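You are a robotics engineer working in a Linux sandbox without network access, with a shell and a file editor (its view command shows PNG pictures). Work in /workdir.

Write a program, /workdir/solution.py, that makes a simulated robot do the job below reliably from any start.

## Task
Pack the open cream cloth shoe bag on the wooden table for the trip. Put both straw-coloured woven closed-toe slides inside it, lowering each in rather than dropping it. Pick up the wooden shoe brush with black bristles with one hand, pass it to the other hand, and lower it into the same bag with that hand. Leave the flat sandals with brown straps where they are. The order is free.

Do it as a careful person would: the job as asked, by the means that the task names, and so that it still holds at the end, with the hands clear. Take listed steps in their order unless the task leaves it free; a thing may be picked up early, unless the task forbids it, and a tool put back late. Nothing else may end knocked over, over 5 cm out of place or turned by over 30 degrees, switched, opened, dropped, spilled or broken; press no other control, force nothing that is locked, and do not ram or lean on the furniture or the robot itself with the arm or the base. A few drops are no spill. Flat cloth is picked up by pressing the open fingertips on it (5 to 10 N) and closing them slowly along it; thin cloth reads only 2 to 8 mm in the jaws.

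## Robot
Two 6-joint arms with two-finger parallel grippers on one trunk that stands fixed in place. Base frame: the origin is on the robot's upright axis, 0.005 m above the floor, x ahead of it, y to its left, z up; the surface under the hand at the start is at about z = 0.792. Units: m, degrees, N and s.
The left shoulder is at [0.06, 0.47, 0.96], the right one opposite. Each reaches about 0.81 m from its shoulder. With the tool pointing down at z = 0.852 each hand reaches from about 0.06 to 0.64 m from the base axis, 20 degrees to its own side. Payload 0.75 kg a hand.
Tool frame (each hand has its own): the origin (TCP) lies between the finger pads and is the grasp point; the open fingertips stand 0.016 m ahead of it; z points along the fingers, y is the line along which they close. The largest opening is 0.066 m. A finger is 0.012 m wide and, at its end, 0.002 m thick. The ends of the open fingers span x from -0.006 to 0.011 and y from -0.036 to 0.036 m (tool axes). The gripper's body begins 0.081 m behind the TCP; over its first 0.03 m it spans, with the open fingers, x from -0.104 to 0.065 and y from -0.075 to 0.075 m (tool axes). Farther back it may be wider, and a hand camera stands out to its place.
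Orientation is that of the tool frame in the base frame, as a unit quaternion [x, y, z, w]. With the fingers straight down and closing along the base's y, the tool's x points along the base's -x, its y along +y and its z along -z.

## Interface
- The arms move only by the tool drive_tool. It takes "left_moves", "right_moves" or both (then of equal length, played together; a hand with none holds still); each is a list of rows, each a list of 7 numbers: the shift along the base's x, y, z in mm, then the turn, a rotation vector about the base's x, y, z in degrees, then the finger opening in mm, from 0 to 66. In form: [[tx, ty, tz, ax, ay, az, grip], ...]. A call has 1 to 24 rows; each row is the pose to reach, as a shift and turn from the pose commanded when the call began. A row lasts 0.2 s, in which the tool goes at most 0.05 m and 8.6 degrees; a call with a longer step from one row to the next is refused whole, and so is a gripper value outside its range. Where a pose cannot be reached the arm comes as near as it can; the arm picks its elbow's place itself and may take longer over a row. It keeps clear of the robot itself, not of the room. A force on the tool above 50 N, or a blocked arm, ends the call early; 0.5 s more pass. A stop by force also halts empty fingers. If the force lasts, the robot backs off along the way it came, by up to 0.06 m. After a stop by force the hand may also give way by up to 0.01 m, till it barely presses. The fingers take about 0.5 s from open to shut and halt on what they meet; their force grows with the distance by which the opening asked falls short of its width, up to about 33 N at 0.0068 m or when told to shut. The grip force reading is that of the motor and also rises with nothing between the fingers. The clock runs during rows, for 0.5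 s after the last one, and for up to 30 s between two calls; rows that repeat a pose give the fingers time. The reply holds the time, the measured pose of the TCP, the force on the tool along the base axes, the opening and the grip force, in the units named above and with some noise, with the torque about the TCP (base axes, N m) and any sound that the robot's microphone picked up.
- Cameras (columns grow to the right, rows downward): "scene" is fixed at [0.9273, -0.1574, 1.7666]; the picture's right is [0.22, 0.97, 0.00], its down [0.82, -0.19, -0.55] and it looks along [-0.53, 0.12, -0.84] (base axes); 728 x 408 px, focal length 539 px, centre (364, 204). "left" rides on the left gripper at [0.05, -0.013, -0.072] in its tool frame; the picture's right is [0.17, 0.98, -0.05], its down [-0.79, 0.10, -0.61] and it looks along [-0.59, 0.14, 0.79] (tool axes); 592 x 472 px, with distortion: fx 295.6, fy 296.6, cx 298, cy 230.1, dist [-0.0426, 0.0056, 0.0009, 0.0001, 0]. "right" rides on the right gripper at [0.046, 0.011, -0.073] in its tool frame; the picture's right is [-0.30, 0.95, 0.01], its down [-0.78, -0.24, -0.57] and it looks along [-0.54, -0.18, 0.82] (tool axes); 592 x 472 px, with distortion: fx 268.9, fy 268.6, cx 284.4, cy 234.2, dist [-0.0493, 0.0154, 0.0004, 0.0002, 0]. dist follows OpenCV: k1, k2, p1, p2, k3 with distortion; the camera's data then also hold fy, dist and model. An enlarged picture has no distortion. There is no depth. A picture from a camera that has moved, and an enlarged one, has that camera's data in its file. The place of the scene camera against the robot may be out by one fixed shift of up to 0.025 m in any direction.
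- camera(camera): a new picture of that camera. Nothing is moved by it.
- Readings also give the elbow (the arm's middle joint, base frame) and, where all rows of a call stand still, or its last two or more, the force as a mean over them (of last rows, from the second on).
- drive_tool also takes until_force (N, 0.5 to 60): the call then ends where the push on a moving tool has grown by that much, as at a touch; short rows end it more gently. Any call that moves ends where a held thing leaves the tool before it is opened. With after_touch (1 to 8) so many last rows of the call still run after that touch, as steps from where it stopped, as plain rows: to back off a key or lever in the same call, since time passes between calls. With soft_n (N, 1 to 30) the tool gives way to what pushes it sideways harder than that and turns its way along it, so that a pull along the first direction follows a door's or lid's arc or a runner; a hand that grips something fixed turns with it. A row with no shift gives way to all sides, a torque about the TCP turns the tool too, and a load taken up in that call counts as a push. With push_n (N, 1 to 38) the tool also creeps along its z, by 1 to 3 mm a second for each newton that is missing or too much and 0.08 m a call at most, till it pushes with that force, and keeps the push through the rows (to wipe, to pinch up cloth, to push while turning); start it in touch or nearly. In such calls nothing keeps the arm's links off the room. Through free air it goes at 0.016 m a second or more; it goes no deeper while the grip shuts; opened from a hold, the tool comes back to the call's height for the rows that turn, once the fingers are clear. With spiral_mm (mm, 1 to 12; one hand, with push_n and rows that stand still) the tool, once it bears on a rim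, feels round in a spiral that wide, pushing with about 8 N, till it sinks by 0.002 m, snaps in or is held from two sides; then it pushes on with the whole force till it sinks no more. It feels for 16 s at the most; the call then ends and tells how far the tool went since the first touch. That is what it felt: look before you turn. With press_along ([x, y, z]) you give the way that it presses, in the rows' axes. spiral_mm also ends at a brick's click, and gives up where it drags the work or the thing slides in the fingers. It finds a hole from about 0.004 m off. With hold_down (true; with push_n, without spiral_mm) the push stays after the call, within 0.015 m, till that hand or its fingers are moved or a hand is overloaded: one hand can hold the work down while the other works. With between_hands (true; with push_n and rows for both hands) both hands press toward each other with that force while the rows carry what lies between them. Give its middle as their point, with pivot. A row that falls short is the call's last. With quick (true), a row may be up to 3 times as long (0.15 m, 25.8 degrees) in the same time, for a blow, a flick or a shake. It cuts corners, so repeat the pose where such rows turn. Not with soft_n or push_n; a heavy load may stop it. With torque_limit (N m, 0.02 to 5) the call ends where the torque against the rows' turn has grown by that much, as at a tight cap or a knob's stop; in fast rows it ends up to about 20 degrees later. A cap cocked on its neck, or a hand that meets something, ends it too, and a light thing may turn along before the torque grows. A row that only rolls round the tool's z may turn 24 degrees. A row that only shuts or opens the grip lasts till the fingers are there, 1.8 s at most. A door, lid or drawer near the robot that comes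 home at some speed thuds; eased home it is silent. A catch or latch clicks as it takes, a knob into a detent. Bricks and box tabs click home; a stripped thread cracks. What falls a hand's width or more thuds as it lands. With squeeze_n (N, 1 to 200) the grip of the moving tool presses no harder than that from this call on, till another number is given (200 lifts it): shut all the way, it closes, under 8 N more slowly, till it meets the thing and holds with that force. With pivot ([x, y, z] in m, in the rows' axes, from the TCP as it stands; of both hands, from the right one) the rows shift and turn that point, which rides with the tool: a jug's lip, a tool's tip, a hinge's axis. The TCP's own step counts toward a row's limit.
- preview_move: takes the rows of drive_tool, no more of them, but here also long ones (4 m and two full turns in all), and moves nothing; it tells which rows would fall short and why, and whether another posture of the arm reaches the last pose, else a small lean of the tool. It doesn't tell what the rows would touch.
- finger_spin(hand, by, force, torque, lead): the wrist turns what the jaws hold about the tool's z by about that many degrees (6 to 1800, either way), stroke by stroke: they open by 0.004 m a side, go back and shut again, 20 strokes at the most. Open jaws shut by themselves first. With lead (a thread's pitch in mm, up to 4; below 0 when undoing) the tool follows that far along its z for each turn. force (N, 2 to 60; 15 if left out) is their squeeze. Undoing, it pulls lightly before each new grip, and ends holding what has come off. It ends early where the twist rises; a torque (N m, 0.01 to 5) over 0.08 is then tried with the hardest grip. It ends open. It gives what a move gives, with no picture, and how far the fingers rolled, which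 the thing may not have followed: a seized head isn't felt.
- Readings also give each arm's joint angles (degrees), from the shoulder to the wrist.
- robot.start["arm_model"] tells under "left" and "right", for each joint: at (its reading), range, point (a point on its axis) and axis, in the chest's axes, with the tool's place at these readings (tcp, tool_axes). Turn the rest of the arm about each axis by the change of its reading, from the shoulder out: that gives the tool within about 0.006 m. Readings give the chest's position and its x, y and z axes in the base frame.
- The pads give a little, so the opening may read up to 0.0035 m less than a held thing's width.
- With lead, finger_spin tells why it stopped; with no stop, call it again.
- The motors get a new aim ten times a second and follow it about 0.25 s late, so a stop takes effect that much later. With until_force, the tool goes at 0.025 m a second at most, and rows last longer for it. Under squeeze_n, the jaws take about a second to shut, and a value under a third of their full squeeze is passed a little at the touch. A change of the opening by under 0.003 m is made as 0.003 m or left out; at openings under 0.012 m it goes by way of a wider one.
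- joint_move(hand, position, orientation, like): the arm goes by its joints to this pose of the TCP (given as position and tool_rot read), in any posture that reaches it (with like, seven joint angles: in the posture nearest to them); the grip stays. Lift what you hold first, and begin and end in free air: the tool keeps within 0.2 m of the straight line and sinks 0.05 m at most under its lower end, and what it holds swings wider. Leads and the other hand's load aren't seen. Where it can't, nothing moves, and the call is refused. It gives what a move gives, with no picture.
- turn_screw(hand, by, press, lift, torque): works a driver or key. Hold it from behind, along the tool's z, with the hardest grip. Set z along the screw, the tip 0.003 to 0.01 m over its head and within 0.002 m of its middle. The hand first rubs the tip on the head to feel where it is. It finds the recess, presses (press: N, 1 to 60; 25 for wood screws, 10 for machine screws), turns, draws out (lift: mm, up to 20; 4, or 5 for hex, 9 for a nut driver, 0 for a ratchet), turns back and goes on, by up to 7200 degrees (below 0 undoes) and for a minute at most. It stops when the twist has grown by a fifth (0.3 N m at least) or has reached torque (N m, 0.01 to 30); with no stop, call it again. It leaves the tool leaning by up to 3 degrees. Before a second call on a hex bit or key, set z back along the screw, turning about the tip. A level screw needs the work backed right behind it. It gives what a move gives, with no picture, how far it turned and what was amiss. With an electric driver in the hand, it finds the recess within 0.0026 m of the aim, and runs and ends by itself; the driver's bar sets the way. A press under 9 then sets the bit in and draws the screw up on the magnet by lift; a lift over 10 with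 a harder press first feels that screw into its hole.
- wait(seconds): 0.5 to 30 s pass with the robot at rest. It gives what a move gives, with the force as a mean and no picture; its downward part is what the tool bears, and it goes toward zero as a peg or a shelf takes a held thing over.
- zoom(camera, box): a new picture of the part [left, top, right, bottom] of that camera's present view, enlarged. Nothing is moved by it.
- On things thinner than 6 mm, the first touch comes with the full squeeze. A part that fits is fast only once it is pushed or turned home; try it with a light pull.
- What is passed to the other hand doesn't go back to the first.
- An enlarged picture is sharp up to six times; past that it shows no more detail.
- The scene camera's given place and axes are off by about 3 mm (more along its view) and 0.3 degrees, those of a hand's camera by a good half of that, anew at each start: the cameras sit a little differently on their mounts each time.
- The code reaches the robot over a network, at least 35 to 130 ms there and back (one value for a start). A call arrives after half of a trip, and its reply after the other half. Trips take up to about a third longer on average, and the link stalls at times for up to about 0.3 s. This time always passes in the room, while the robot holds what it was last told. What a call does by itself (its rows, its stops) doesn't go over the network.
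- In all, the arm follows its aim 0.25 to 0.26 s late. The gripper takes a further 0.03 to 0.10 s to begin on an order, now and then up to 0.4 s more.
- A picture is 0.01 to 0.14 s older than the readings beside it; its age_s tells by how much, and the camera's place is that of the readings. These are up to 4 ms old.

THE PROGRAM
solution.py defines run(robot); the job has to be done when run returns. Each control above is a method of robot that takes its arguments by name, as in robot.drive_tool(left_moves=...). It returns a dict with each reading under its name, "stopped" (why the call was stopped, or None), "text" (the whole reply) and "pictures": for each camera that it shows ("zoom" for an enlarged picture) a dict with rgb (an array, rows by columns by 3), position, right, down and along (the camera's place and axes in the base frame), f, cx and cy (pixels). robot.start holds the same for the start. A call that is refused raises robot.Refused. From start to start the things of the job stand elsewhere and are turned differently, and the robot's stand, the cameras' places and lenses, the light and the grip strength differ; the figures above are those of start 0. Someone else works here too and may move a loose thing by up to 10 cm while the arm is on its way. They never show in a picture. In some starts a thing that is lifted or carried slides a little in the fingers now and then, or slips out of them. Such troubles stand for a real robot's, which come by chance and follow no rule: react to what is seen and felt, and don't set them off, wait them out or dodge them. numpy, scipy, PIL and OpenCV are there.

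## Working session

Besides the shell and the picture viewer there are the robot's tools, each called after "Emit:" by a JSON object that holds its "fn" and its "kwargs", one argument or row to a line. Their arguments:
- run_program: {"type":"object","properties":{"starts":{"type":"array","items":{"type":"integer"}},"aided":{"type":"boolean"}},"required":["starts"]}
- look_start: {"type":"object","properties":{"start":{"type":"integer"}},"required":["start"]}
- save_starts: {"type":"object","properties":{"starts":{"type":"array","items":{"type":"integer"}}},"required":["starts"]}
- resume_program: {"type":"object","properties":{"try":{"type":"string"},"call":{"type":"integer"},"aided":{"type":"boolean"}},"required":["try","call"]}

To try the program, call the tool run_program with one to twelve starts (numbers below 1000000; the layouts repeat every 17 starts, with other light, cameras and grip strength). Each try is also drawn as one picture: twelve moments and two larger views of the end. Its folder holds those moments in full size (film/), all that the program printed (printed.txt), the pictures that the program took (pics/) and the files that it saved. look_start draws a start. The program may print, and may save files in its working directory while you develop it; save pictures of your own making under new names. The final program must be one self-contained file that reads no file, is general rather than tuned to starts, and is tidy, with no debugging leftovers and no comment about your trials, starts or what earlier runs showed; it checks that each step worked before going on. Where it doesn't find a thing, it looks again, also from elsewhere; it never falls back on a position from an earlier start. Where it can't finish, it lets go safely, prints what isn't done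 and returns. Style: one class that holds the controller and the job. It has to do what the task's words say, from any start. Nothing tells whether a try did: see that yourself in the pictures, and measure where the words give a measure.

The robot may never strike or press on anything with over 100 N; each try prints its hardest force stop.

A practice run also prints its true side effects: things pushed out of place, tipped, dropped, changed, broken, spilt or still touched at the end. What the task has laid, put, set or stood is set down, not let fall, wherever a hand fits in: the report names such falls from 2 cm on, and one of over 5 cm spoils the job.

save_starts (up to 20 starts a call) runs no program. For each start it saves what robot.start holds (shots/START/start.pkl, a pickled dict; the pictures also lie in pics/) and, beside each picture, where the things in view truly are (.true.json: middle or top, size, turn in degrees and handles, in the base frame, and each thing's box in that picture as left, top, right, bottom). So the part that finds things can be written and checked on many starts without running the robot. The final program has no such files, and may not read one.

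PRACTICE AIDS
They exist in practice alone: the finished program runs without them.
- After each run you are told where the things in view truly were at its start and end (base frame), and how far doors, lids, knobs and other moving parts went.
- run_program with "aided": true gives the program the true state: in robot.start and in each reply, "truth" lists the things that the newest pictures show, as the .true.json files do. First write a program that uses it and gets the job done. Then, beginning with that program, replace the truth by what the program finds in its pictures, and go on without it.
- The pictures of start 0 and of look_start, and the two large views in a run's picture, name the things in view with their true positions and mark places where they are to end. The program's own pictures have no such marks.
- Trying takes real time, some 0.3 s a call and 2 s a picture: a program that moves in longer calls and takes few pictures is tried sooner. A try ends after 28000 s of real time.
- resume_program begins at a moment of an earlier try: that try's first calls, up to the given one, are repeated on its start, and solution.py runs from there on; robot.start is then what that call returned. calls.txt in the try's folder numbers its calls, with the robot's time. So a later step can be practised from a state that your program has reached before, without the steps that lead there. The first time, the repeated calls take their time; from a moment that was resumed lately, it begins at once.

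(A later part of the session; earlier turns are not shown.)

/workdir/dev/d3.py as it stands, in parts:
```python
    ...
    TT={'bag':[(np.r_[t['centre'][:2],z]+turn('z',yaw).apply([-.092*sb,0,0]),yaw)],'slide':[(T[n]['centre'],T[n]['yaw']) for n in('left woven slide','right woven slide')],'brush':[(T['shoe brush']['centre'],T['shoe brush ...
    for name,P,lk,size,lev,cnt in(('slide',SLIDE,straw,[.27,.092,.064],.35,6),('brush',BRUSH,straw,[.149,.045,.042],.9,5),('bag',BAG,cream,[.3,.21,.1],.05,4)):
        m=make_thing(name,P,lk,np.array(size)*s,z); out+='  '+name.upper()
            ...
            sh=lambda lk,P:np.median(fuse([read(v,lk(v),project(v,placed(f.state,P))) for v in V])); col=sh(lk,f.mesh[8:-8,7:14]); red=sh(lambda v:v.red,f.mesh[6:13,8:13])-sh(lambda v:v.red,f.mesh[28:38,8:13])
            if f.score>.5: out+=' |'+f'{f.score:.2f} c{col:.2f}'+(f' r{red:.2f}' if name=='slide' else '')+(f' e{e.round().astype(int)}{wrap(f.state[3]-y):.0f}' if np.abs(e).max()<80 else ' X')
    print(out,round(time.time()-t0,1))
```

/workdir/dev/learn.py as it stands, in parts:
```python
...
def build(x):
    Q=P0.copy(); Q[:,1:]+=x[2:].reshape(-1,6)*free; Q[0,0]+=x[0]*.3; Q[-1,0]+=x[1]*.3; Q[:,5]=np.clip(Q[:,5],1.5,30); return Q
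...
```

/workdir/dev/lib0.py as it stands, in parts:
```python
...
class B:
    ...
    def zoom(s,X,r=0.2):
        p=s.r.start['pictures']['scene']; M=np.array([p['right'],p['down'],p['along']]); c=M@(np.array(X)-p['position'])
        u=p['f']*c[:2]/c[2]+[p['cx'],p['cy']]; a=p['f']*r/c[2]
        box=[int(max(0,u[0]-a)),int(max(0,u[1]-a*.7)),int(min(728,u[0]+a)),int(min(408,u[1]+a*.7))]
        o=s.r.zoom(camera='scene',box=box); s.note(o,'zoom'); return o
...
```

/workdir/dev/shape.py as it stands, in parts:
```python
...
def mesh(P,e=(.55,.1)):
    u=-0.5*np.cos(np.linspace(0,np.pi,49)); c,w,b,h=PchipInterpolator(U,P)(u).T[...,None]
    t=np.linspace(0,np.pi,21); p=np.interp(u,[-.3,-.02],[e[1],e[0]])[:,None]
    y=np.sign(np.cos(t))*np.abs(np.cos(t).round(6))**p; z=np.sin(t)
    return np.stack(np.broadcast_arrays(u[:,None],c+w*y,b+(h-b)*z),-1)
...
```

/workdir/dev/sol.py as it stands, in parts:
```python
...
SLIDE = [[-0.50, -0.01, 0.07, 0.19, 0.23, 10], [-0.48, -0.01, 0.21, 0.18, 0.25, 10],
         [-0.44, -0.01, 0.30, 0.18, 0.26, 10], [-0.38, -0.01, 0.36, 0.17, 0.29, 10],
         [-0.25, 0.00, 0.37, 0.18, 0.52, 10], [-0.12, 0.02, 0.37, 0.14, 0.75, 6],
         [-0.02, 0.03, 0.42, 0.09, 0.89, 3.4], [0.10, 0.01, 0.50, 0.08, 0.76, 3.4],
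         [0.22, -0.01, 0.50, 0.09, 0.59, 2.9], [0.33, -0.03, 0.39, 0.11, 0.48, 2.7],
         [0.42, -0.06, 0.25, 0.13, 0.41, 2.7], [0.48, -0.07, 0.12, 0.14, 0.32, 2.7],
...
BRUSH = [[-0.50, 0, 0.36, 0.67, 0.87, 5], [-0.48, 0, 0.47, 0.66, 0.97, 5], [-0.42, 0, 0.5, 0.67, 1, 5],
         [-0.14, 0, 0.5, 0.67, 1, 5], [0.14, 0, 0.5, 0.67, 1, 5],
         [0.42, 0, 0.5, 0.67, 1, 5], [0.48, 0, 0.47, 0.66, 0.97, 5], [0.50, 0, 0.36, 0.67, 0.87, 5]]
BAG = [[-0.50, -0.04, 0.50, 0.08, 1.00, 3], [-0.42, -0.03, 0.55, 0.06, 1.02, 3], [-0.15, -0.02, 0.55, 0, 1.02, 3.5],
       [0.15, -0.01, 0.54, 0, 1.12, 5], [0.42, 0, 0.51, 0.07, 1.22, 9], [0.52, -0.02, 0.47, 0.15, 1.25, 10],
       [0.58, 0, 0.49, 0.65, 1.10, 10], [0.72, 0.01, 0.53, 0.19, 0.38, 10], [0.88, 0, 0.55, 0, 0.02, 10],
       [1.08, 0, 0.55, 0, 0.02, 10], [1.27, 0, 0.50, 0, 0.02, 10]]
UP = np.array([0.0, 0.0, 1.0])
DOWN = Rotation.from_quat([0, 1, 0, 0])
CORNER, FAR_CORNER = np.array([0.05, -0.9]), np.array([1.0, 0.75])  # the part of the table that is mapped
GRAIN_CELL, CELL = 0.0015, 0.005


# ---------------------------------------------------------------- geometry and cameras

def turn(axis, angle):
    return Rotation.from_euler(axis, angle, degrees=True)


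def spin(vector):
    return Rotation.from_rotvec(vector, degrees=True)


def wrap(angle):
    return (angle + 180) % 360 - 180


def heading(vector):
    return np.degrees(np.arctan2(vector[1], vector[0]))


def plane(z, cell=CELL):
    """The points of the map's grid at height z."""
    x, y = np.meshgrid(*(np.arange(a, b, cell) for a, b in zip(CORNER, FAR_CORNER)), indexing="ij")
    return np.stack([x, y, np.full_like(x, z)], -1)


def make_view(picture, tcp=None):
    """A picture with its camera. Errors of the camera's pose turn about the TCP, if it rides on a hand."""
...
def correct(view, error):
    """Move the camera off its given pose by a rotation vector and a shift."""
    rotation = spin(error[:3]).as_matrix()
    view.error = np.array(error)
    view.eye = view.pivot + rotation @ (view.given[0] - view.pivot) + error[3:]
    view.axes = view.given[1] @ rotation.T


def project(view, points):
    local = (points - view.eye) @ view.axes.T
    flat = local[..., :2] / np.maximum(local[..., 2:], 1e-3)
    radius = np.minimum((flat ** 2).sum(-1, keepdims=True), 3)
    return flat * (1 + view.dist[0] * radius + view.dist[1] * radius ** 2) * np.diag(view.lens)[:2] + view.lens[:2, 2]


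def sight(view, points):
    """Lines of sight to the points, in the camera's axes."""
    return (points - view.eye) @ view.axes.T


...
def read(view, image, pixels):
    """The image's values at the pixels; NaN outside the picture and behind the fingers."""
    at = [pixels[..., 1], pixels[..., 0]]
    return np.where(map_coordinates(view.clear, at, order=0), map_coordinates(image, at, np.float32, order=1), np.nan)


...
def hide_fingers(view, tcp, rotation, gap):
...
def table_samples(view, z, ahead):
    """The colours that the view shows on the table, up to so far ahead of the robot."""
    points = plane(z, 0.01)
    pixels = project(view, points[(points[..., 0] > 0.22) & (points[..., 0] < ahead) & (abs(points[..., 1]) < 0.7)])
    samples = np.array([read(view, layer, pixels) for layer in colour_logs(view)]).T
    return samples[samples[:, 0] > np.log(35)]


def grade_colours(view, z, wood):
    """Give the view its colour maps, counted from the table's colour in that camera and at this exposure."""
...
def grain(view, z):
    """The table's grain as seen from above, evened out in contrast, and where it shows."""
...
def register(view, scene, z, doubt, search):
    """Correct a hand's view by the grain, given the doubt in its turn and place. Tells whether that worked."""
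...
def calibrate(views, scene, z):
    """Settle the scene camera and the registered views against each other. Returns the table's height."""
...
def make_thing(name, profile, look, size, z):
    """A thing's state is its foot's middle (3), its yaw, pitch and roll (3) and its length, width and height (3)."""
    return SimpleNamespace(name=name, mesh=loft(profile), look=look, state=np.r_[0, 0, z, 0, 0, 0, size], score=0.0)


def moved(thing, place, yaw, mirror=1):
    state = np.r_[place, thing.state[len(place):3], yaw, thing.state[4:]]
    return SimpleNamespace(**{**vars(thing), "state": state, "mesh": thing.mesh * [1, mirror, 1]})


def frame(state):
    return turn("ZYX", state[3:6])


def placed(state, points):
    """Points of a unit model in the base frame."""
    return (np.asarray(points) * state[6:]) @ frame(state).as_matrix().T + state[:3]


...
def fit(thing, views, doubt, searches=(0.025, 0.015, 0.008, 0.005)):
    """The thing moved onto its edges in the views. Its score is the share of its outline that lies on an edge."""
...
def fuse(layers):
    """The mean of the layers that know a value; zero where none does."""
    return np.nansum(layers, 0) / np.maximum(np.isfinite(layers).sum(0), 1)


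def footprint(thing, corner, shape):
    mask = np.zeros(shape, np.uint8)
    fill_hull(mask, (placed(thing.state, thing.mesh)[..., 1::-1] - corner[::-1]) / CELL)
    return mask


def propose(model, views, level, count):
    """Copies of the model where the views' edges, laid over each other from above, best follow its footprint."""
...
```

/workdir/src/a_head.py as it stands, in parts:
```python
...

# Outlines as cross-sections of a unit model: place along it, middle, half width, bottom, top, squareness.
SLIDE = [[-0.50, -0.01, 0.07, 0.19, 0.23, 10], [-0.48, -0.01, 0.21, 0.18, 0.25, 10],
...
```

```bash
cd /workdir/dev; python - <<'EOF'
s=open('d3.py').read()
s=s.replace("            if f.score>.5: out+=' |'","""            al=lambda lk,P:np.concatenate([read(v,lk(v),project(v,placed(f.state,P))).ravel() for v in V])
            if name=='slide':
                q=np.nanpercentile(al(lambda v:v.red+.13*v.light,f.mesh[25:40,5:16]),[50,95]); red=q[1]-q[0]
            if name=='brush': red=np.nanpercentile(al(lambda v:v.light,f.mesh*[.95,.9,.2]),15)
            if f.score>.5: out+=' |'""").replace("if name=='slide' else '')","if name!='bag' else '')").replace(",('bag',BAG,cream,[.3,.21,.1],.05,4)","").replace("f' e{e.round().astype(int)}{wrap(f.state[3]-y):.0f}'","''")
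open('d5.py','w').write(s)
EOF
export OMP_NUM_THREADS=1 OPENBLAS_NUM_THREADS=1; python d5.py 0 >/tmp/0.txt & python d5.py 1; wait; cat /tmp/0.txt
```

```text
_start4  SLIDE |0.97 c0.44 r0.07 |0.92 c0.41 r0.05 |0.56 c0.15 r0.19 X |0.59 c0.40 r0.07  BRUSH |0.93 c0.43 r-1.46 |0.94 c0.43 r-1.46 |0.63 c0.43 r-0.89 5.8
_start7  SLIDE |0.97 c0.35 r0.04 |0.90 c0.30 r0.07  BRUSH |0.58 c0.31 r-0.94 X |0.98 c0.36 r-0.93 |0.88 c0.17 r0.30 X |0.50 c0.28 r-0.91 X 3.9
_start1  SLIDE |0.97 c0.34 r0.07 |1.00 c0.45 r0.04 |0.62 c0.28 r0.26 X  BRUSH |1.00 c0.45 r-0.34 4.8
start11  SLIDE |0.89 c0.38 r0.07 |0.87 c0.23 r0.06  BRUSH |0.99 c0.32 r-1.26 |0.99 c0.32 r-1.26 4.9
start13  SLIDE |0.98 c0.36 r0.05 |0.85 c0.24 r0.04  BRUSH |0.99 c0.35 r-0.42 |0.54 c0.29 r-0.47 X |1.00 c0.35 r-0.42 |0.87 c0.35 r-0.41 5.0
start16  SLIDE |0.99 c0.45 r0.03 |0.94 c0.44 r0.04 |0.56 c0.23 r0.22 X |0.51 c0.21 r0.26 X  BRUSH |1.00 c0.45 r-1.68 |0.76 c0.45 r-1.81 |0.69 c0.45 r-1.55 4.9
_start6  SLIDE |0.98 c0.45 r0.05 |0.98 c0.43 r0.08 |0.88 c0.45 r0.05  BRUSH |0.99 c0.42 r-0.90 4.8
_start9  SLIDE |0.98 c0.32 r0.06 |0.97 c0.32 r0.06 |0.86 c0.31 r0.05  BRUSH |1.00 c0.43 r-0.95 |0.53 c0.45 r0.10 X |0.53 c0.45 r0.08 X |0.52 c0.44 r-0.07 X 5.0
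_start3  SLIDE |0.90 c0.25 r0.10 |0.68 c0.30 r0.04  BRUSH |0.98 c0.27 r-1.12 |0.98 c0.27 r-1.12 |0.96 c0.28 r-1.15 5.7
_start5  SLIDE |1.00 c0.34 r0.07 |0.95 c0.29 r0.06  BRUSH |1.00 c0.36 r-0.71 |0.74 c0.35 r-0.67 5.7
_start0  SLIDE |1.00 c0.38 r0.09 |0.94 c0.45 r0.07 |0.58 c0.29 r0.22 X  BRUSH |1.00 c0.45 r-1.22 |0.79 c0.45 r-1.38 |0.73 c0.45 r-1.28 4.7
start10  SLIDE |1.00 c0.45 r0.06 |1.00 c0.45 r0.07 |0.66 c0.26 r0.29 X |0.54 c0.45 r0.06 |0.73 c0.45 r0.08  BRUSH |1.00 c0.45 r-0.96 |0.85 c0.07 r-0.43 X |0.78 c0.45 r-1.09 4.2
start12  SLIDE |0.98 c0.37 r0.11 |0.93 c0.32 r0.11  BRUSH |0.97 c0.41 r-0.93 |0.58 c0.16 r0.32 X |0.52 c0.43 r0.14 X |0.84 c0.41 r-0.95 |0.54 c0.39 r0.00 X 5.0
start15  SLIDE |0.86 c0.21 r0.13 |0.90 c0.22 r0.06 |0.55 c0.20 r0.13  BRUSH |0.99 c0.27 r-1.22 4.9
_start2  SLIDE |0.96 c0.42 r0.07 |0.98 c0.38 r0.11 |0.84 c0.33 r0.22 X  BRUSH |0.98 c0.45 r-0.47 |0.75 c0.17 r-0.19 X 4.5
_start8  SLIDE |0.76 c0.39 r0.09 |0.84 c0.29 r0.06  BRUSH |0.99 c0.35 r-1.63 |0.73 c0.35 r-1.25 |0.69 c0.35 r-1.49 |0.54 c0.39 r0.26 X 4.7
```

```bash
cd /workdir && cat >> src/c_fit.py <<'EOF'
def percentiles(views, look, points, shares):
    values = np.concatenate([read(view, look(view), project(view, points)).ravel() for view in views])
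    return np.nanpercentile(np.r_[values, 0], shares)


def merit(thing, views):
    """The fit's score, less for a pale colour, for straps across a slide and for a brush without dark bristles."""
    if thing.name == "bag":
        return thing.score
    top = placed(thing.state, thing.mesh[25:40, 5:16])
    flaw = 2 * max(0, 0.18 - percentiles(views, straw, top, 60))
    if thing.name == "slide":
        flaw += 3 * max(0, np.ptp(percentiles(views, lambda v: v.red + 0.13 * v.light, top, [50, 95])) - 0.12)
    else:
        bristles = placed(thing.state, thing.mesh * [0.95, 0.9, 0.2])
        flaw += 0.5 * max(0, percentiles(views, lambda v: v.light, bristles, 15) + 0.3)
    return thing.score - flaw


def find(model, views):
    """The things like the model that stand on the table, best first."""
    doubt = np.r_[0.03, 0.03, 0, 10, 0, 0, 0.015 * model.state[6:]]
    ways = list(product((0, 180), (1, -1))) if model.name == "slide" else [(0, 1)]
    fits, found = [], []
    for guess in propose(model, views, {"bag": 0.05, "slide": 0.35, "brush": 0.9}[model.name], 6):
        if model.name == "bag":
            guess = fit(guess, views, doubt, [0.04])
        best = max((fit(moved(guess, [], guess.state[3] + about, mirror), views, doubt) for about, mirror in ways),
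                   key=lambda thing: thing.score)
        best.score = merit(best, views)
        fits.append(best)
    for thing in sorted(fits, key=lambda thing: -thing.score):
        apart = all(np.linalg.norm(thing.state[:2] - other.state[:2]) > 0.06 for other in found)
        if apart and thing.score > (0.45 if model.name == "bag" else 0.6):
            found.append(thing)
    return found


def clearance(views, z, without):
    """For each point of the map, how far the table is seen to be bare all round it, leaving out one thing."""
    bare = fuse([read(view, view.bare.astype(np.float32), project(view, plane(z))) for view in views]) > 0.2
    own = cv2.dilate(footprint(without, CORNER, bare.shape), np.ones((13, 13), np.uint8))
    return cv2.distanceTransform(cv2.medianBlur(bare | own, 5), cv2.DIST_L2, 5) * CELL


def lookup(table_map, points):
    return map_coordinates(table_map, np.moveaxis((points[..., :2] - CORNER) / CELL, -1, 0), order=1)


EOF
cat > src/d_job.py <<'EOF'
# ---------------------------------------------------------------- the controller and the job

class ShoePacker:
    """Poses are pairs of a position and a rotation. A step that fails raises RuntimeError and is tried again."""

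    def __init__(self, robot):
        self.robot, self.now = robot, robot.start
        self.opening = {hand: 66 for hand in SHOULDER}
        self.error = {hand: np.zeros((2, 3)) for hand in SHOULDER}  # true turn and place against the readings
        self.held = {}
        self.table = min(self.now[hand + "_position"][2] for hand in SHOULDER) - 0.3  # until it is measured
        self.scene = self.wood = self.bag = self.room = None
        self.models, self.passed = {}, False

    # ------------------------------------------------------------ moving

    def error_at(self, hand, position):
        return turn("z", heading(position - SHOULDER[hand])).apply(self.error[hand])

    def reading(self, hand):
        return np.array(self.now[hand + "_position"]), Rotation.from_quat(self.now[hand + "_tool_rot"])

    def pose(self, hand):
        position, rotation = self.reading(hand)
        twist, shift = self.error_at(hand, position)
        return position + shift, spin(twist) * rotation

    def as_read(self, hand, position, rotation):
        twist, shift = self.error_at(hand, position)
        return position - shift, spin(-twist) * rotation

    def leant(self, hand, position, rotation, axis=None, pivot=None):
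        """The pose leant outward just so far that the arm reaches it, and the angle of that lean."""
        outward = np.cross(position - SHOULDER[hand], UP)
        axis = outward / np.linalg.norm(outward) if axis is None else axis * np.copysign(1, axis @ outward)
        pivot = position if pivot is None else pivot
        for lean in range(56):
            pose = pivot + spin(axis * lean).apply(position - pivot), spin(axis * lean) * rotation
            if np.linalg.norm(wrist(hand, *self.as_read(hand, *pose))) < REACH:
                break
        return *pose, lean

    def drive(self, hand, rows, **options):
        """Tells whether the rows ran to their end."""
        rows = [[*map(float, row), self.opening[hand]] for row in rows]
        self.now = self.robot.drive_tool(**{hand + "_moves": rows}, **options)
        for holder, thing in list(self.held.items()):
            if self.now[holder + "_finger_gap"] < LEAST_GAP[thing.name]:
                del self.held[holder]
                raise RuntimeError(f"the {thing.name} is not in the {holder} hand")
        return not self.now["stopped"]

    def grip(self, hand, opening):
        self.opening[hand] = opening
        self.drive(hand, np.zeros((3, 6)))

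    def move(self, hand, position, rotation=None, pace=1.0, **options):
        """Go straight to a true pose, turning the way that the wrist's range allows. Tells whether it got through."""
        rotation = self.pose(hand)[1] if rotation is None else rotation
        position, rotation = self.as_read(hand, *self.leant(hand, np.asarray(position), rotation)[:2])
        start, attitude = self.reading(hand)
        swing = Rotation.align_vectors([rotation.apply(UP)], [attitude.apply(UP)])[0]
        roll = ((swing * attitude).inv() * rotation).as_rotvec(degrees=True)[2]
        last = wrist_roll(hand, position, rotation)
        waist = heading(wrist(hand, position, rotation)) - heading(wrist(hand, start, attitude))
        roll += 360 * round((last - wrist_roll(hand, start, attitude) - waist - roll) / 360)
        roll += np.clip(last, -ROLL_RANGE, ROLL_RANGE) - last
        swing = swing.as_rotvec(degrees=True)
        count = max(np.linalg.norm(position - start) / 0.03, np.hypot(roll, np.linalg.norm(swing)) / 5.2) / pace
        shares = (1 - np.cos(np.linspace(0, np.pi, int(count) + 2))) / 2
        turns = spin(np.outer(shares, swing)) * spin(np.outer(shares, roll * attitude.apply(UP)))
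        for i in range(0, len(shares) - 1, 20):
            rows = np.c_[np.outer(shares[i + 1:i + 21] - shares[i], 1000 * (position - start)),
                         (turns[i + 1:i + 21] * turns[i].inv()).as_rotvec(degrees=True)]
            if not self.drive(hand, rows, **options):
                if not options:
                    raise RuntimeError(f"the {hand} arm was stopped: {self.now['stopped']}")
                return False
        return True

    def rise(self, hand, height):
        position = self.pose(hand)[0]
        if position[2] < self.table + height - 0.02:
            self.move(hand, np.r_[position[:2], self.table + height], pace=0.7)

    def park(self, hand, x=0.22, y=0.24):
        side = np.sign(SHOULDER[hand][1])
        position, rotation = np.array([x, side * y, self.table + 0.32]), turn("z", -11 * side) * DOWN
        if np.linalg.norm(self.pose(hand)[0] - position) > 0.03:
            self.rise(hand, 0.22)
            self.opening[hand] = 0 if hand in self.held else 66
            self.move(hand, position, rotation)

    # ------------------------------------------------------------ seeing

    def hand_view(self, hand, reply):
        position, rotation = self.reading(hand)
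        view = make_view(reply["pictures"][hand], position)
        hide_fingers(view, position, rotation, self.now[hand + "_finger_gap"])
        return view

    def align(self, hand, view):
        """Correct a hand's view by the grain, starting from that arm's last known error, and note the new one."""
        correct(view, np.r_[self.error_at(hand, view.pivot)[0], 0, 0, 0])
        worked = register(view, self.scene, self.table, (1.2, 0.004), 0.025)
        self.note_error(hand, view)
        return worked

    def note_error(self, hand, view):
        self.error[hand] = turn("z", -heading(view.pivot - SHOULDER[hand])).apply(view.error.reshape(2, 3))

    def look(self, hand):
        view = self.hand_view(hand, self.robot.camera(camera=hand))
        grade_colours(view, self.table, self.wood[hand])
        if self.align(hand, view):
            self.scene.grain += grain(view, self.table)
        return view

    def look_from_scene(self):
        view = make_view(self.robot.camera(camera="scene")["pictures"]["scene"])
        correct(view, self.scene.error)
        grade_colours(view, self.table, self.wood["scene"])
        return view

    def measure_table(self, attempt):
        """Find the table's height and colour and the errors of the cameras' poses."""
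        views = []
        for x, y in (LOOKOUTS[1 + attempt % 3], LOOKOUTS[0]):
            for hand in SHOULDER:
                self.park(hand, x, y)
                views.append((hand, self.hand_view(hand, self.robot.camera(camera=hand))))
        self.scene = make_view(self.robot.camera(camera="scene")["pictures"]["scene"])
        every = views + [("scene", self.scene)]
        self.wood = {camera: np.median(np.concatenate([table_samples(view, self.table, 0.5)
                                                       for name, view in every if name == camera]), 0)
                     for camera in dict(every)}
        for camera, view in every:
            grade_colours(view, self.table, self.wood[camera])
        self.scene.grain, tied = grain(self.scene, self.table), {}
        for i, (hand, view) in list(enumerate(views)) * 2:
            if i not in tied and register(view, self.scene, self.table, (4, 0.04), 0.07) and len(view.ties[0]) > 50:
                self.scene.grain += grain(view, self.table)
                tied[i] = hand, view
        if len(dict(tied.values())) < 2:
            raise RuntimeError("the table's grain is not seen by both hands")
        self.table = calibrate([view for _, view in tied.values()], self.scene, self.table)
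        for hand, view in sorted(tied.values(), key=lambda pair: len(pair[1].ties[0])):
            self.note_error(hand, view)
        self.table = calibrate([view for hand, view in views if self.align(hand, view)], self.scene, self.table)
        for name, profile, look, size in (("bag", BAG, cream, (0.3, 0.21, 0.1)),
                                          ("slide", SLIDE, straw, (0.27, 0.092, 0.064)),
                                          ("brush", BRUSH, straw, (0.149, 0.045, 0.042))):
            self.models[name] = make_thing(name, profile, look, np.multiply(size, self.table / 0.8), self.table)

    def search(self, name, count=1):
        """So many things of that kind outside the bag, looked for from further places until they are found."""
        for hand in SHOULDER:
            self.park(hand)
        views = [self.look_from_scene()]
        for x, y in LOOKOUTS:
            for hand in SHOULDER:
                self.park(hand, x, y)
                views.append(self.look(hand))
            found = [thing for thing in find(self.models[name], views) if name == "bag" or not self.inside(thing)]
            if len(found) >= count:
                break
        for hand in SHOULDER:
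            self.park(hand)
        if not found:
            raise RuntimeError(f"no {name} is seen on the table")
        return found[:count], views

    def in_bag(self, points):
        """Points in the bag's axes, as shares of its size."""
        return frame(self.bag.state).inv().apply(np.reshape(points, (-1, 3)) - self.bag.state[:3]) / self.bag.state[6:]

    def inside(self, thing):
        return (np.abs(self.in_bag(placed(thing.state, thing.mesh))) < [0.56, 0.58, 1.15]).all(1).mean() > 0.9

    def free_spot(self):
        """The roomiest place on the table that both hands reach."""
        spots = np.array(list(product(np.arange(0.26, 0.41, 0.01), np.arange(-0.06, 0.07, 0.02), [self.table])))
        room = np.min([lookup(self.room, spots + [0, y, 0]) for y in np.linspace(-0.1, 0.1, 5)], 0)
        return spots[np.argmax(np.minimum(room, 0.1) - 0.1 * np.abs(spots[:, 1]) - 0.02 * spots[:, 0])]

    # ------------------------------------------------------------ taking, carrying and setting down

    def grasp_pose(self, hand, thing, grasp):
        rotation = frame(thing.state)
        return self.leant(hand, placed(thing.state, grasp[0]), rotation * grasp[1])

    def follow(self, thing, views, doubt):
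        thing = fit(thing, views, doubt)
        if thing.score < 0.55:
            raise RuntimeError(f"the {thing.name} is no longer where it was")
        return thing

    def note_hold(self, hand, thing):
        position, rotation = self.pose(hand)
        back = frame(thing.state).inv()
        thing.hold = back.apply(position - thing.state[:3]), back * rotation
        self.held[hand] = thing

    def carried(self, hand):
        """The held thing where the hand has it now."""
        thing, (position, rotation) = self.held[hand], self.pose(hand)
        rotation = rotation * thing.hold[1].inv()
        thing.state = np.r_[position - rotation.apply(thing.hold[0]), rotation.as_euler("ZYX", degrees=True),
                            thing.state[6:]]
        return thing

    def close_on(self, hand, thing, grasp):
        """From just above the grasp, go down in two steps, which takes out the joints' lag, and shut the fingers."""
        position, rotation, _ = self.grasp_pose(hand, thing, grasp)
        self.move(hand, position - 0.035 * rotation.apply(UP), rotation, pace=0.5)
        self.move(hand, position, rotation, pace=0.3)
        self.note_hold(hand, moved(thing, [], thing.state[3]))
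        fingers = self.held[hand].hold[1].apply([0, 1, 0])
        square = Rotation.align_vectors([[0, np.sign(fingers[1]), 0]], [fingers])[0]
        self.held[hand].hold = self.held[hand].hold[0], square * self.held[hand].hold[1]
        self.grip(hand, 0)

    def pick(self, hand, thing, grasp):
        """Take a thing off the table, looking at it twice on the way down."""
        self.opening[hand] = 66
        for back, height in ((0.06, 0.19), (0.02, 0.11)):
            position, rotation, _ = self.grasp_pose(hand, thing, grasp)
            position = position + back * rotation.apply([1, 0, 0])
            self.move(hand, np.r_[position[:2], self.table + height], rotation)
            thing = self.follow(thing, [self.look(hand)], ON_TABLE)
        self.opening[hand] = 42 if thing.name == "slide" else 66
        self.close_on(hand, thing, grasp)

    def carry(self, hand, place, rotation, point=(0, 0, 0), **options):
        """Bring a point of the held thing's underside to a place, rolled as far as the arm's reach needs."""
        thing = self.held[hand]
        position = place + rotation.apply(thing.hold[0] - np.multiply(point, thing.state[6:]))
        axis = rotation.apply([1, 0, 0]) if thing.name == "slide" and hand == "right" else None
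        position, attitude, lean = self.leant(hand, position, rotation * thing.hold[1], axis, place)
        return self.move(hand, position + UP * 0.42 * thing.state[7] * np.sin(np.radians(lean)), attitude, **options)

    def let_go(self, hand):
        thing = self.carried(hand)
        del self.held[hand]
        self.grip(hand, min(66, 1000 * self.now[hand + "_finger_gap"] + 20))
        position, rotation = self.pose(hand)
        self.move(hand, position - 0.06 * rotation.apply(UP) + 0.03 * UP, pace=0.4)
        return thing

    def lay_on_table(self, hand):
        """Lay the held thing where both hands reach it, pointing to the left."""
        spot, rotation = self.free_spot(), turn("z", 90 if self.held[hand].name == "slide" else -90)
        self.rise(hand, CARRY_HEIGHT)
        self.move(hand, spot + CARRY_HEIGHT * UP, pace=0.8)
        for height, pace in ((0.14, 0.8), (0.03, 0.6), (-0.003, 0.3)):
            self.carry(hand, spot + height * UP, rotation, pace=pace)
        self.let_go(hand)

    def bring_within_reach(self, thing):
        if thing.name == "slide":
            grasps = [wall_grasp(side, pitch) for side in (1, -1) for pitch in (0, 15, -15)]
        else:
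            grasps = [((0, 0, 0.85), turn("z", about) * DOWN) for about in (0, 180)]
        self.pick("left", thing, min(grasps, key=lambda grasp: self.strain("left", thing, grasp)))
        self.lay_on_table("left")

    def strain(self, hand, thing, grasp):
        """By how many degrees the arm falls short of a grasp."""
        position, rotation, lean = self.grasp_pose(hand, thing, grasp)
        roll = abs(wrist_roll(hand, *self.as_read(hand, position, rotation)))
        return lean + max(0, roll - ROLL_RANGE) + roll / 180

    # ------------------------------------------------------------ the job

    def look_into_bag(self):
        self.rise("right", 0.2)
        self.opening["right"] = 66
        self.move("right", self.bag.state[:3] + [-0.08, -0.01, 0.26], turn("z", 10) * DOWN)
        return self.look("right")

    def find_bag(self, attempt):
        (self.bag,), views = self.search("bag")
        doubt = np.r_[ON_TABLE[:6], 0.01 * self.bag.state[6:]]
        self.bag = fit(self.bag, views + [self.look_into_bag()], doubt)

    def check_packed(self, thing):
        views = [self.look_into_bag()]
        self.park("right")
        views.append(self.look_from_scene())

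    def pack_slide(self, attempt, count):
        near = np.sign(self.in_bag(SHOULDER["right"])[0, 1])
        lane = near if count == 1 else -near
        grasps = [wall_grasp(-lane, pitch) for pitch in (15, 8, 22, 0)]
        for _ in range(2):
            slides, views = self.search("slide", count)
            strain, slide, grasp = min(((self.strain("right", slide, grasp) + i, slide, grasp)
                                        for slide in slides for i, grasp in enumerate(grasps)), key=lambda c: c[0])
            self.room = clearance(views, self.table, slide)
            if strain < 14:
                break
            self.bring_within_reach(slide)
        else:
            raise RuntimeError("the slide is out of the right hand's reach")
        self.pick("right", slide, grasp)
        self.rise("right", CARRY_HEIGHT)
        bag = self.bag.state
        front = placed(bag, [0, 1.15 * near, 0])
        self.move("right", front + CARRY_HEIGHT * UP, pace=0.8)
        self.carry("right", front + 0.16 * UP, frame(bag), pace=0.8)
        self.look("right"); self.look_from_scene()
        end = -0.5 * slide.state[6] / bag[6]
        entry, rest = (0.1, 0.2) if lane == near else (0.15, 0.22)
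        for along, across, height, slant, pace in ((-0.22, entry, 1.5, 15, 0.7), (-0.2, entry, 0.45, 24, 0.4),
                                                   (end, rest, 0.2, 17, 0.3), (end, rest, 0, 0, 0.3)):
            rotation = frame(bag) * turn("ZY", [lane * 50 * (0.23 - across), -slant])
            self.carry("right", placed(bag, [along, lane * across, height]), rotation, (-0.5, 0, 0), pace=pace)
        self.check_packed(self.let_go("right"))

    def take_brush(self):
        """The left hand takes the brush by one end, from the side where there is room for it."""
        for _ in range(2):
            (brush,), views = self.search("brush")
            self.room = clearance(views, self.table, brush)
            for about in (0, 180):
                brush = moved(brush, [], brush.state[3] + about)
                position, rotation, _ = self.grasp_pose("left", brush, end_grasp(-1))
                body = position - np.outer([0.08, 0.14, 0.2], rotation.apply(UP))
                outward = (position - SHOULDER["left"])[:2] @ rotation.apply(UP)[:2] > 0
                if outward and self.strain("left", brush, end_grasp(-1)) < 12 and lookup(self.room, body).min() > 0.06:
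                    return self.pick("left", brush, end_grasp(-1))
            self.bring_within_reach(brush)
        raise RuntimeError("there is no room to take the brush")

    def pass_brush(self):
        spot = self.free_spot()
        self.rise("left", CARRY_HEIGHT)
        for height in (0.16, 0.04):
            self.carry("left", spot + height * UP, turn("z", -90), pace=0.7)
        self.opening["right"] = 66
        for back in (0.2, 0.09):
            position, rotation, _ = self.grasp_pose("right", self.carried("left"), end_grasp(1))
            self.move("right", position - back * rotation.apply(UP), rotation)
        views = [self.look("left"), self.look("right")]
        brush = self.follow(self.carried("left"), views, IN_HAND)
        self.note_hold("left", brush)
        self.close_on("right", brush, end_grasp(1))
        self.passed = True
        self.let_go("left")
        self.park("left")

    def pack_brush(self, attempt):
        self.take_brush()
        self.pass_brush()
        bag = self.bag.state
        near = np.sign(self.in_bag(SHOULDER["right"])[0, 1])
        self.rise("right", CARRY_HEIGHT)
        for along, height, pace in ((-0.15, 1.6, 0.7), (-0.18, 0.7, 0.5), (-0.23, 0.33, 0.3)):
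            self.carry("right", placed(bag, [along, -0.07 * near, height]), frame(bag) * turn("z", 90 * near), pace=pace)
        self.check_packed(self.let_go("right"))

    def recover(self):
        for hand in SHOULDER:
            if hand not in self.held:
                self.grip(hand, min(66, 1000 * self.now[hand + "_finger_gap"] + 25))
                self.park(hand)
        for hand in list(self.held):
            self.lay_on_table(hand)
            self.park(hand)

    def persist(self, label, step, *arguments):
        for attempt in range(4):
            try:
                self.recover()
                step(attempt, *arguments)
                return True
            except (RuntimeError, self.robot.Refused) as trouble:
                print(f"{label}: {trouble}")
        print(f"Not done: {label}")
        return False

    def run(self):
        if self.persist("measuring the table", self.measure_table) and self.persist("finding the bag", self.find_bag):
            self.persist("packing the first slide", self.pack_slide, 2)
            self.persist("packing the second slide", self.pack_slide, 1)
            self.persist("packing the brush", self.pack_brush)
        self.recover()


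def run(robot):
    ShoePacker(robot).run()
EOF
cat > src/c_grasp.py <<'EOF'
# ---------------------------------------------------------------- the arms and their grasps

def wrist(hand, position, rotation):
    """The wrist's place for a tool pose, counted from the shoulder."""
    return position - SHOULDER[hand] - HAND_LENGTH * rotation.apply(UP)


def wrist_roll(hand, position, rotation):
    """The last joint's angle for a tool pose."""
    arm = wrist(hand, position, rotation)
    length = np.linalg.norm(arm)
    droop = np.degrees(np.arccos(min(length / ARM_LENGTH, 1)) - np.arcsin(arm[2] / length))
    forearm = turn("ZY", [heading(arm), 90 + droop])
    return (forearm.inv() * rotation).as_euler("ZYZ", degrees=True)[2]


def wall_grasp(side, pitch):
    """A slide's side wall between the fingers: the point on the unit model and the tool's rotation against it."""
    return (-0.12, 0.33 * side, 0.58), turn("y", -pitch) * DOWN


def end_grasp(end):
    """One end of the brush's back between the fingers, which slant so that a second hand fits at the other end."""
    return (0.29 * end, 0, 0.85), turn("ZY", [90 + 90 * end, -40]) * DOWN


EOF
python - <<'EOF'
p='/workdir/src/a_head.py'; s=open(p).read()
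s=s.replace('''0.0015, 0.005
''','''0.0015, 0.005
SHOULDER = {"left": np.array([0.06, 0.47, 0.96]), "right": np.array([0.06, -0.47, 0.96])}
ARM_LENGTH, REACH, HAND_LENGTH, ROLL_RANGE = 0.606, 0.592, 0.2, 171
LOOKOUTS = [(0.22, 0.24), (0.38, 0.22), (0.3, 0.12), (0.3, 0.42)]  # x and distance from the middle
CARRY_HEIGHT = 0.2
LEAST_GAP = {"slide": 0.003, "brush": 0.025}
ON_TABLE = (0.02, 0.02, 0, 8, 0, 0, 0, 0, 0)  # how far a thing's state may be off
IN_HAND = (0.01, 0.01, 0.01, 3, 8, 3, 0, 0, 0)
''')
open(p,'w').write(s)
EOF
cat > dev/debug.py <<'EOF'


import pickle, traceback
class Spy:
    def __init__(s, robot):
        s.r=robot; s.start=robot.start; s.Refused=robot.Refused; s.T={}; s.n=0; s.f=open('trace.txt','w'); s.keep(robot.start)
    def keep(s,o):
        for t in o.get('truth',[]) or []: s.T[t['name']]=t
    def log(s,*a): print(*a,file=s.f,flush=True)
    def __getattr__(s,k):
        def call(**kw):
            o=getattr(s.r,k)(**kw); s.n+=1; s.keep(o)
            if k=='drive_tool':
                h='left' if 'left_moves' in kw else 'right'
                s.log(f'   #{s.n}',h[0],'t',o['time_s'],o[h+'_position'],'F',o[h+'_contact_force'],'gap',o[h+'_finger_gap'],'q',[round(x) for x in o[h+'_joint angles']],o['stopped'] or '',[o[x] for x in o if 'sound' in x] or '', 'SHORT' if 'short' in o['text'] else '')
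                if o['stopped'] or 'short' in o['text']: s.log(o['text'][:400].replace('\n',' | '))
            else: s.log(f'   #{s.n}',k,kw,[(t['name'][:7],t['centre'],t.get('yaw'),t.get('tilt')) for t in o.get('truth',[]) or [] if t['name'].startswith(('left w','right w','shoe br'))])
            return o
        return call
def _wrap(name):
    f=getattr(ShoePacker,name)
    def g(self,*a,**k):
        d=lambda x: f'{x.name}{x.state.round(3).tolist()} s{x.score:.2f}' if hasattr(x,'mesh') else (str(x.round(3)) if isinstance(x,np.ndarray) else (str(x) if isinstance(x,(str,int,float)) else '.'))
        if name!='move': self.robot.log(name,*[d(x) for x in a])
        r=f(self,*a,**k)
        if name=='move':
            p,R=self.pose(a[0]); self.robot.log('      err',((p-a[1])*1000).round(),'tilt',round(float(np.degrees(np.arccos(-R.apply(UP)[2])))),(R*a[2].inv()).as_rotvec(degrees=True).round() if len(a)>2 else '')
        elif name=='search': self.robot.log('  ->',*[d(x) for x in r[0]])
        elif name=='align': self.robot.log('  ->',r,len(a[1].ties[0]),self.error[a[0]][0].round(1),(self.error[a[0]][1]*1000).round())
        elif name=='measure_table': self.robot.log('  -> table',self.table)
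        elif name=='carry':
            if a[0] in self.held: self.robot.log('  ->',d(self.carried(a[0])))
            if FILM and a[0]=='right':
                u=project(self.scene,self.bag.state[:3]+[0,0,.06]); w=self.scene.lens[0,0]*.28/sight(self.scene,self.bag.state[:3])[2]
                y1=min(408,u[1]+w*.6); self.robot.zoom(camera='scene',box=[int(max(0,u[0]-w)),int(max(0,y1-1.2*w)),int(min(728,u[0]+w)),int(y1)])
        elif hasattr(r,'mesh') or isinstance(r,(bool,np.bool_,np.ndarray)): self.robot.log('  ->',d(r) if not isinstance(r,np.bool_) else r)
        if hasattr(r,'rgb') and name!='look_into_bag': r.n=self.robot.n; r.T=dict(self.robot.T); r.name=a[0] if a and isinstance(a[0],str) else 'scene'; r.held={h:self.carried(h).state.copy() for h in self.held}; self.robot.views.append(r)
        return r
    setattr(ShoePacker,name,g)
for _n in [n for n in vars(ShoePacker) if not n.startswith('_') and n not in('error_at','reading','pose','as_read','leant','drive','hand_view','note_error','in_bag','inside','grasp_pose','carried','strain','run','persist','park','rise','note_hold','grip')]: _wrap(_n)
def run(robot):
    spy=Spy(robot); spy.views=[]; job=ShoePacker(spy)
    try: job.run()
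    finally:
        for v in spy.views:
            for k in('light','red','yellow','gold','bare','grain','ties'): v.__dict__.pop(k,None)
        pickle.dump(dict(views=spy.views,table=job.table,bag=job.bag and job.bag.state),open('views.pkl','wb'))
EOF
cat > dev/build.sh <<'EOF'
# build.sh [debug|film]
cd /workdir; cat src/*.py > solution.py; cp solution.py dev/sol.py
if [ -n "$1" ]; then cat dev/debug.py >> solution.py; [ "$1" = film ] && echo "FILM=True" >> solution.py || echo "FILM=False" >> solution.py; fi
EOF
sh dev/build.sh film; python -c "import solution, scipy; print(scipy.__version__)"; df -h /workdir | tail -1
```

```text
1.16.1
/dev/vda        252G  2.3G   79G   3% /
```

Emit:
{"fn": "run_program", "kwargs": {
  "starts": [1],
  "aided": true
}}

```text
start 1: the program crashed; ended at 0 s after 0 calls; force stops 0; side effects: slide l lies mostly off the cloth; slide r lies mostly off the cloth; shoe brush lies mostly off the cloth; picture: runs/010_start1/film.png
truly, at the start (base frame, m): left woven slide middle [0.316, -0.109, 0.77], turned -33.0 degrees; shoe bag middle [0.569, -0.05, 0.771]; right woven slide middle [0.32, 0.059, 0.77], turned 170.0 degrees; shoe brush middle [0.497, 0.3, 0.758], turned -152.0 degrees
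truly, at the end (base frame, m): left woven slide middle [0.316, -0.109, 0.77], turned -33.0 degrees; shoe bag middle [0.569, -0.05, 0.771]; right woven slide middle [0.32, 0.059, 0.77], turned 170.0 degrees; shoe brush middle [0.497, 0.3, 0.758], turned -152.0 degrees
Traceback (most recent call last):
  File "solution.py", line 868, in run
    spy=Spy(robot); spy.views=[]; job=ShoePacker(spy)
                                      ~~~~~~~~~~^^^^^
  File "solution.py", line 443, in __init__
    self.opening = {hand: 66 for hand in SHOULDER}
                                         ^^^^^^^^
NameError: name 'SHOULDER' is not defined
```

```bash
cd /workdir && python - <<'EOF'
p='src/b_views.py'; s=open(p).read(); i=s.index('# ------'); const=s[:i].strip('\n'); open(p,'w').write(s[i:])
p='src/a_head.py'; s=open(p).read()
s=s.replace('# Outlines as',const+'''
SHOULDER = {"left": np.array([0.06, 0.47, 0.96]), "right": np.array([0.06, -0.47, 0.96])}
ARM_LENGTH, REACH, HAND_LENGTH, ROLL_RANGE = 0.606, 0.592, 0.2, 171
LOOKOUTS = [(0.22, 0.24), (0.38, 0.22), (0.3, 0.12), (0.3, 0.42)]  # x and distance from the middle
CARRY_HEIGHT = 0.2
LEAST_GAP = {"slide": 0.003, "brush": 0.025}
ON_TABLE = (0.02, 0.02, 0, 8, 0, 0, 0, 0, 0)  # how far a thing's state may be off
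IN_HAND = (0.01, 0.01, 0.01, 3, 8, 3, 0, 0, 0)

# Outlines as''')
open(p,'w').write(s)
EOF
sh dev/build.sh film; head -32 solution.py; python -m pyflakes solution.py 2>&1 | head -3
```

```text
"""Pack both woven slides and the shoe brush into the cloth shoe bag.

The table's wood grain ties every hand picture to the scene picture, which gives the table's height and the
hands' true poses. Outline models of the things are then fitted to the pictures. A slide is pinched by a side
wall and lowered in heel first; the brush goes from the left hand to the right and is laid across the heels.
Lengths are in metres and angles in degrees.
"""
from itertools import product
from types import SimpleNamespace

import cv2
import numpy as np
from scipy.interpolate import PchipInterpolator
from scipy.ndimage import map_coordinates
from scipy.optimize import least_squares
from scipy.spatial.transform import Rotation

UP = np.array([0.0, 0.0, 1.0])
DOWN = Rotation.from_quat([0, 1, 0, 0])
CORNER, FAR_CORNER = np.array([0.05, -0.9]), np.array([1.0, 0.75])  # the part of the table that is mapped
GRAIN_CELL, CELL = 0.0015, 0.005
SHOULDER = {"left": np.array([0.06, 0.47, 0.96]), "right": np.array([0.06, -0.47, 0.96])}
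ARM_LENGTH, REACH, HAND_LENGTH, ROLL_RANGE = 0.606, 0.592, 0.2, 171
LOOKOUTS = [(0.22, 0.24), (0.38, 0.22), (0.3, 0.12), (0.3, 0.42)]  # x and distance from the middle
CARRY_HEIGHT = 0.2
LEAST_GAP = {"slide": 0.003, "brush": 0.025}
ON_TABLE = (0.02, 0.02, 0, 8, 0, 0, 0, 0, 0)  # how far a thing's state may be off
IN_HAND = (0.01, 0.01, 0.01, 3, 8, 3, 0, 0, 0)

# Outlines as cross-sections of a unit model: place along it, middle, half width, bottom, top, squareness.
SLIDE = [[-0.50, -0.01, 0.07, 0.19, 0.23, 10], [-0.48, -0.01, 0.21, 0.18, 0.25, 10],
         [-0.44, -0.01, 0.30, 0.18, 0.26, 10], [-0.38, -0.01, 0.36, 0.17, 0.29, 10],
python3.13: No module named pyflakes
```

Emit:
{"fn": "run_program", "kwargs": {
  "starts": [1],
  "aided": true
}}

```text
start 1: the program ran to its end; ended at 253 s after 174 calls; force stops 0; side effects: shoe brush was dropped, not set down; shoe brush lies mostly off the cloth; shoe brush was let fall 7 cm into its place; picture: runs/011_start1/film.png
truly, at the start (base frame, m): left woven slide middle [0.316, -0.109, 0.77], turned -33.0 degrees; shoe bag middle [0.569, -0.05, 0.771]; right woven slide middle [0.32, 0.059, 0.77], turned 170.0 degrees; shoe brush middle [0.497, 0.3, 0.758], turned -152.0 degrees
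truly, at the end (base frame, m): left woven slide middle [0.609, -0.147, 0.77], turned 85.0 degrees; shoe bag middle [0.564, -0.054, 0.765]; right woven slide middle [0.514, -0.147, 0.771], turned 96.0 degrees; shoe brush middle [0.42, 0.327, 0.758], turned -123.0 degrees
truly, parts that move: wash case lid turns from 0 (shut) to 110 (open) degrees: -0 at the start, -0 to -0 on the way, -0 at the end
measuring the table: the table's grain is not seen by both hands
packing the brush: the brush is not in the left hand
packing the brush: no brush is seen on the table
packing the brush: no brush is seen on the table
packing the brush: no brush is seen on the table
Not done: packing the brush
```

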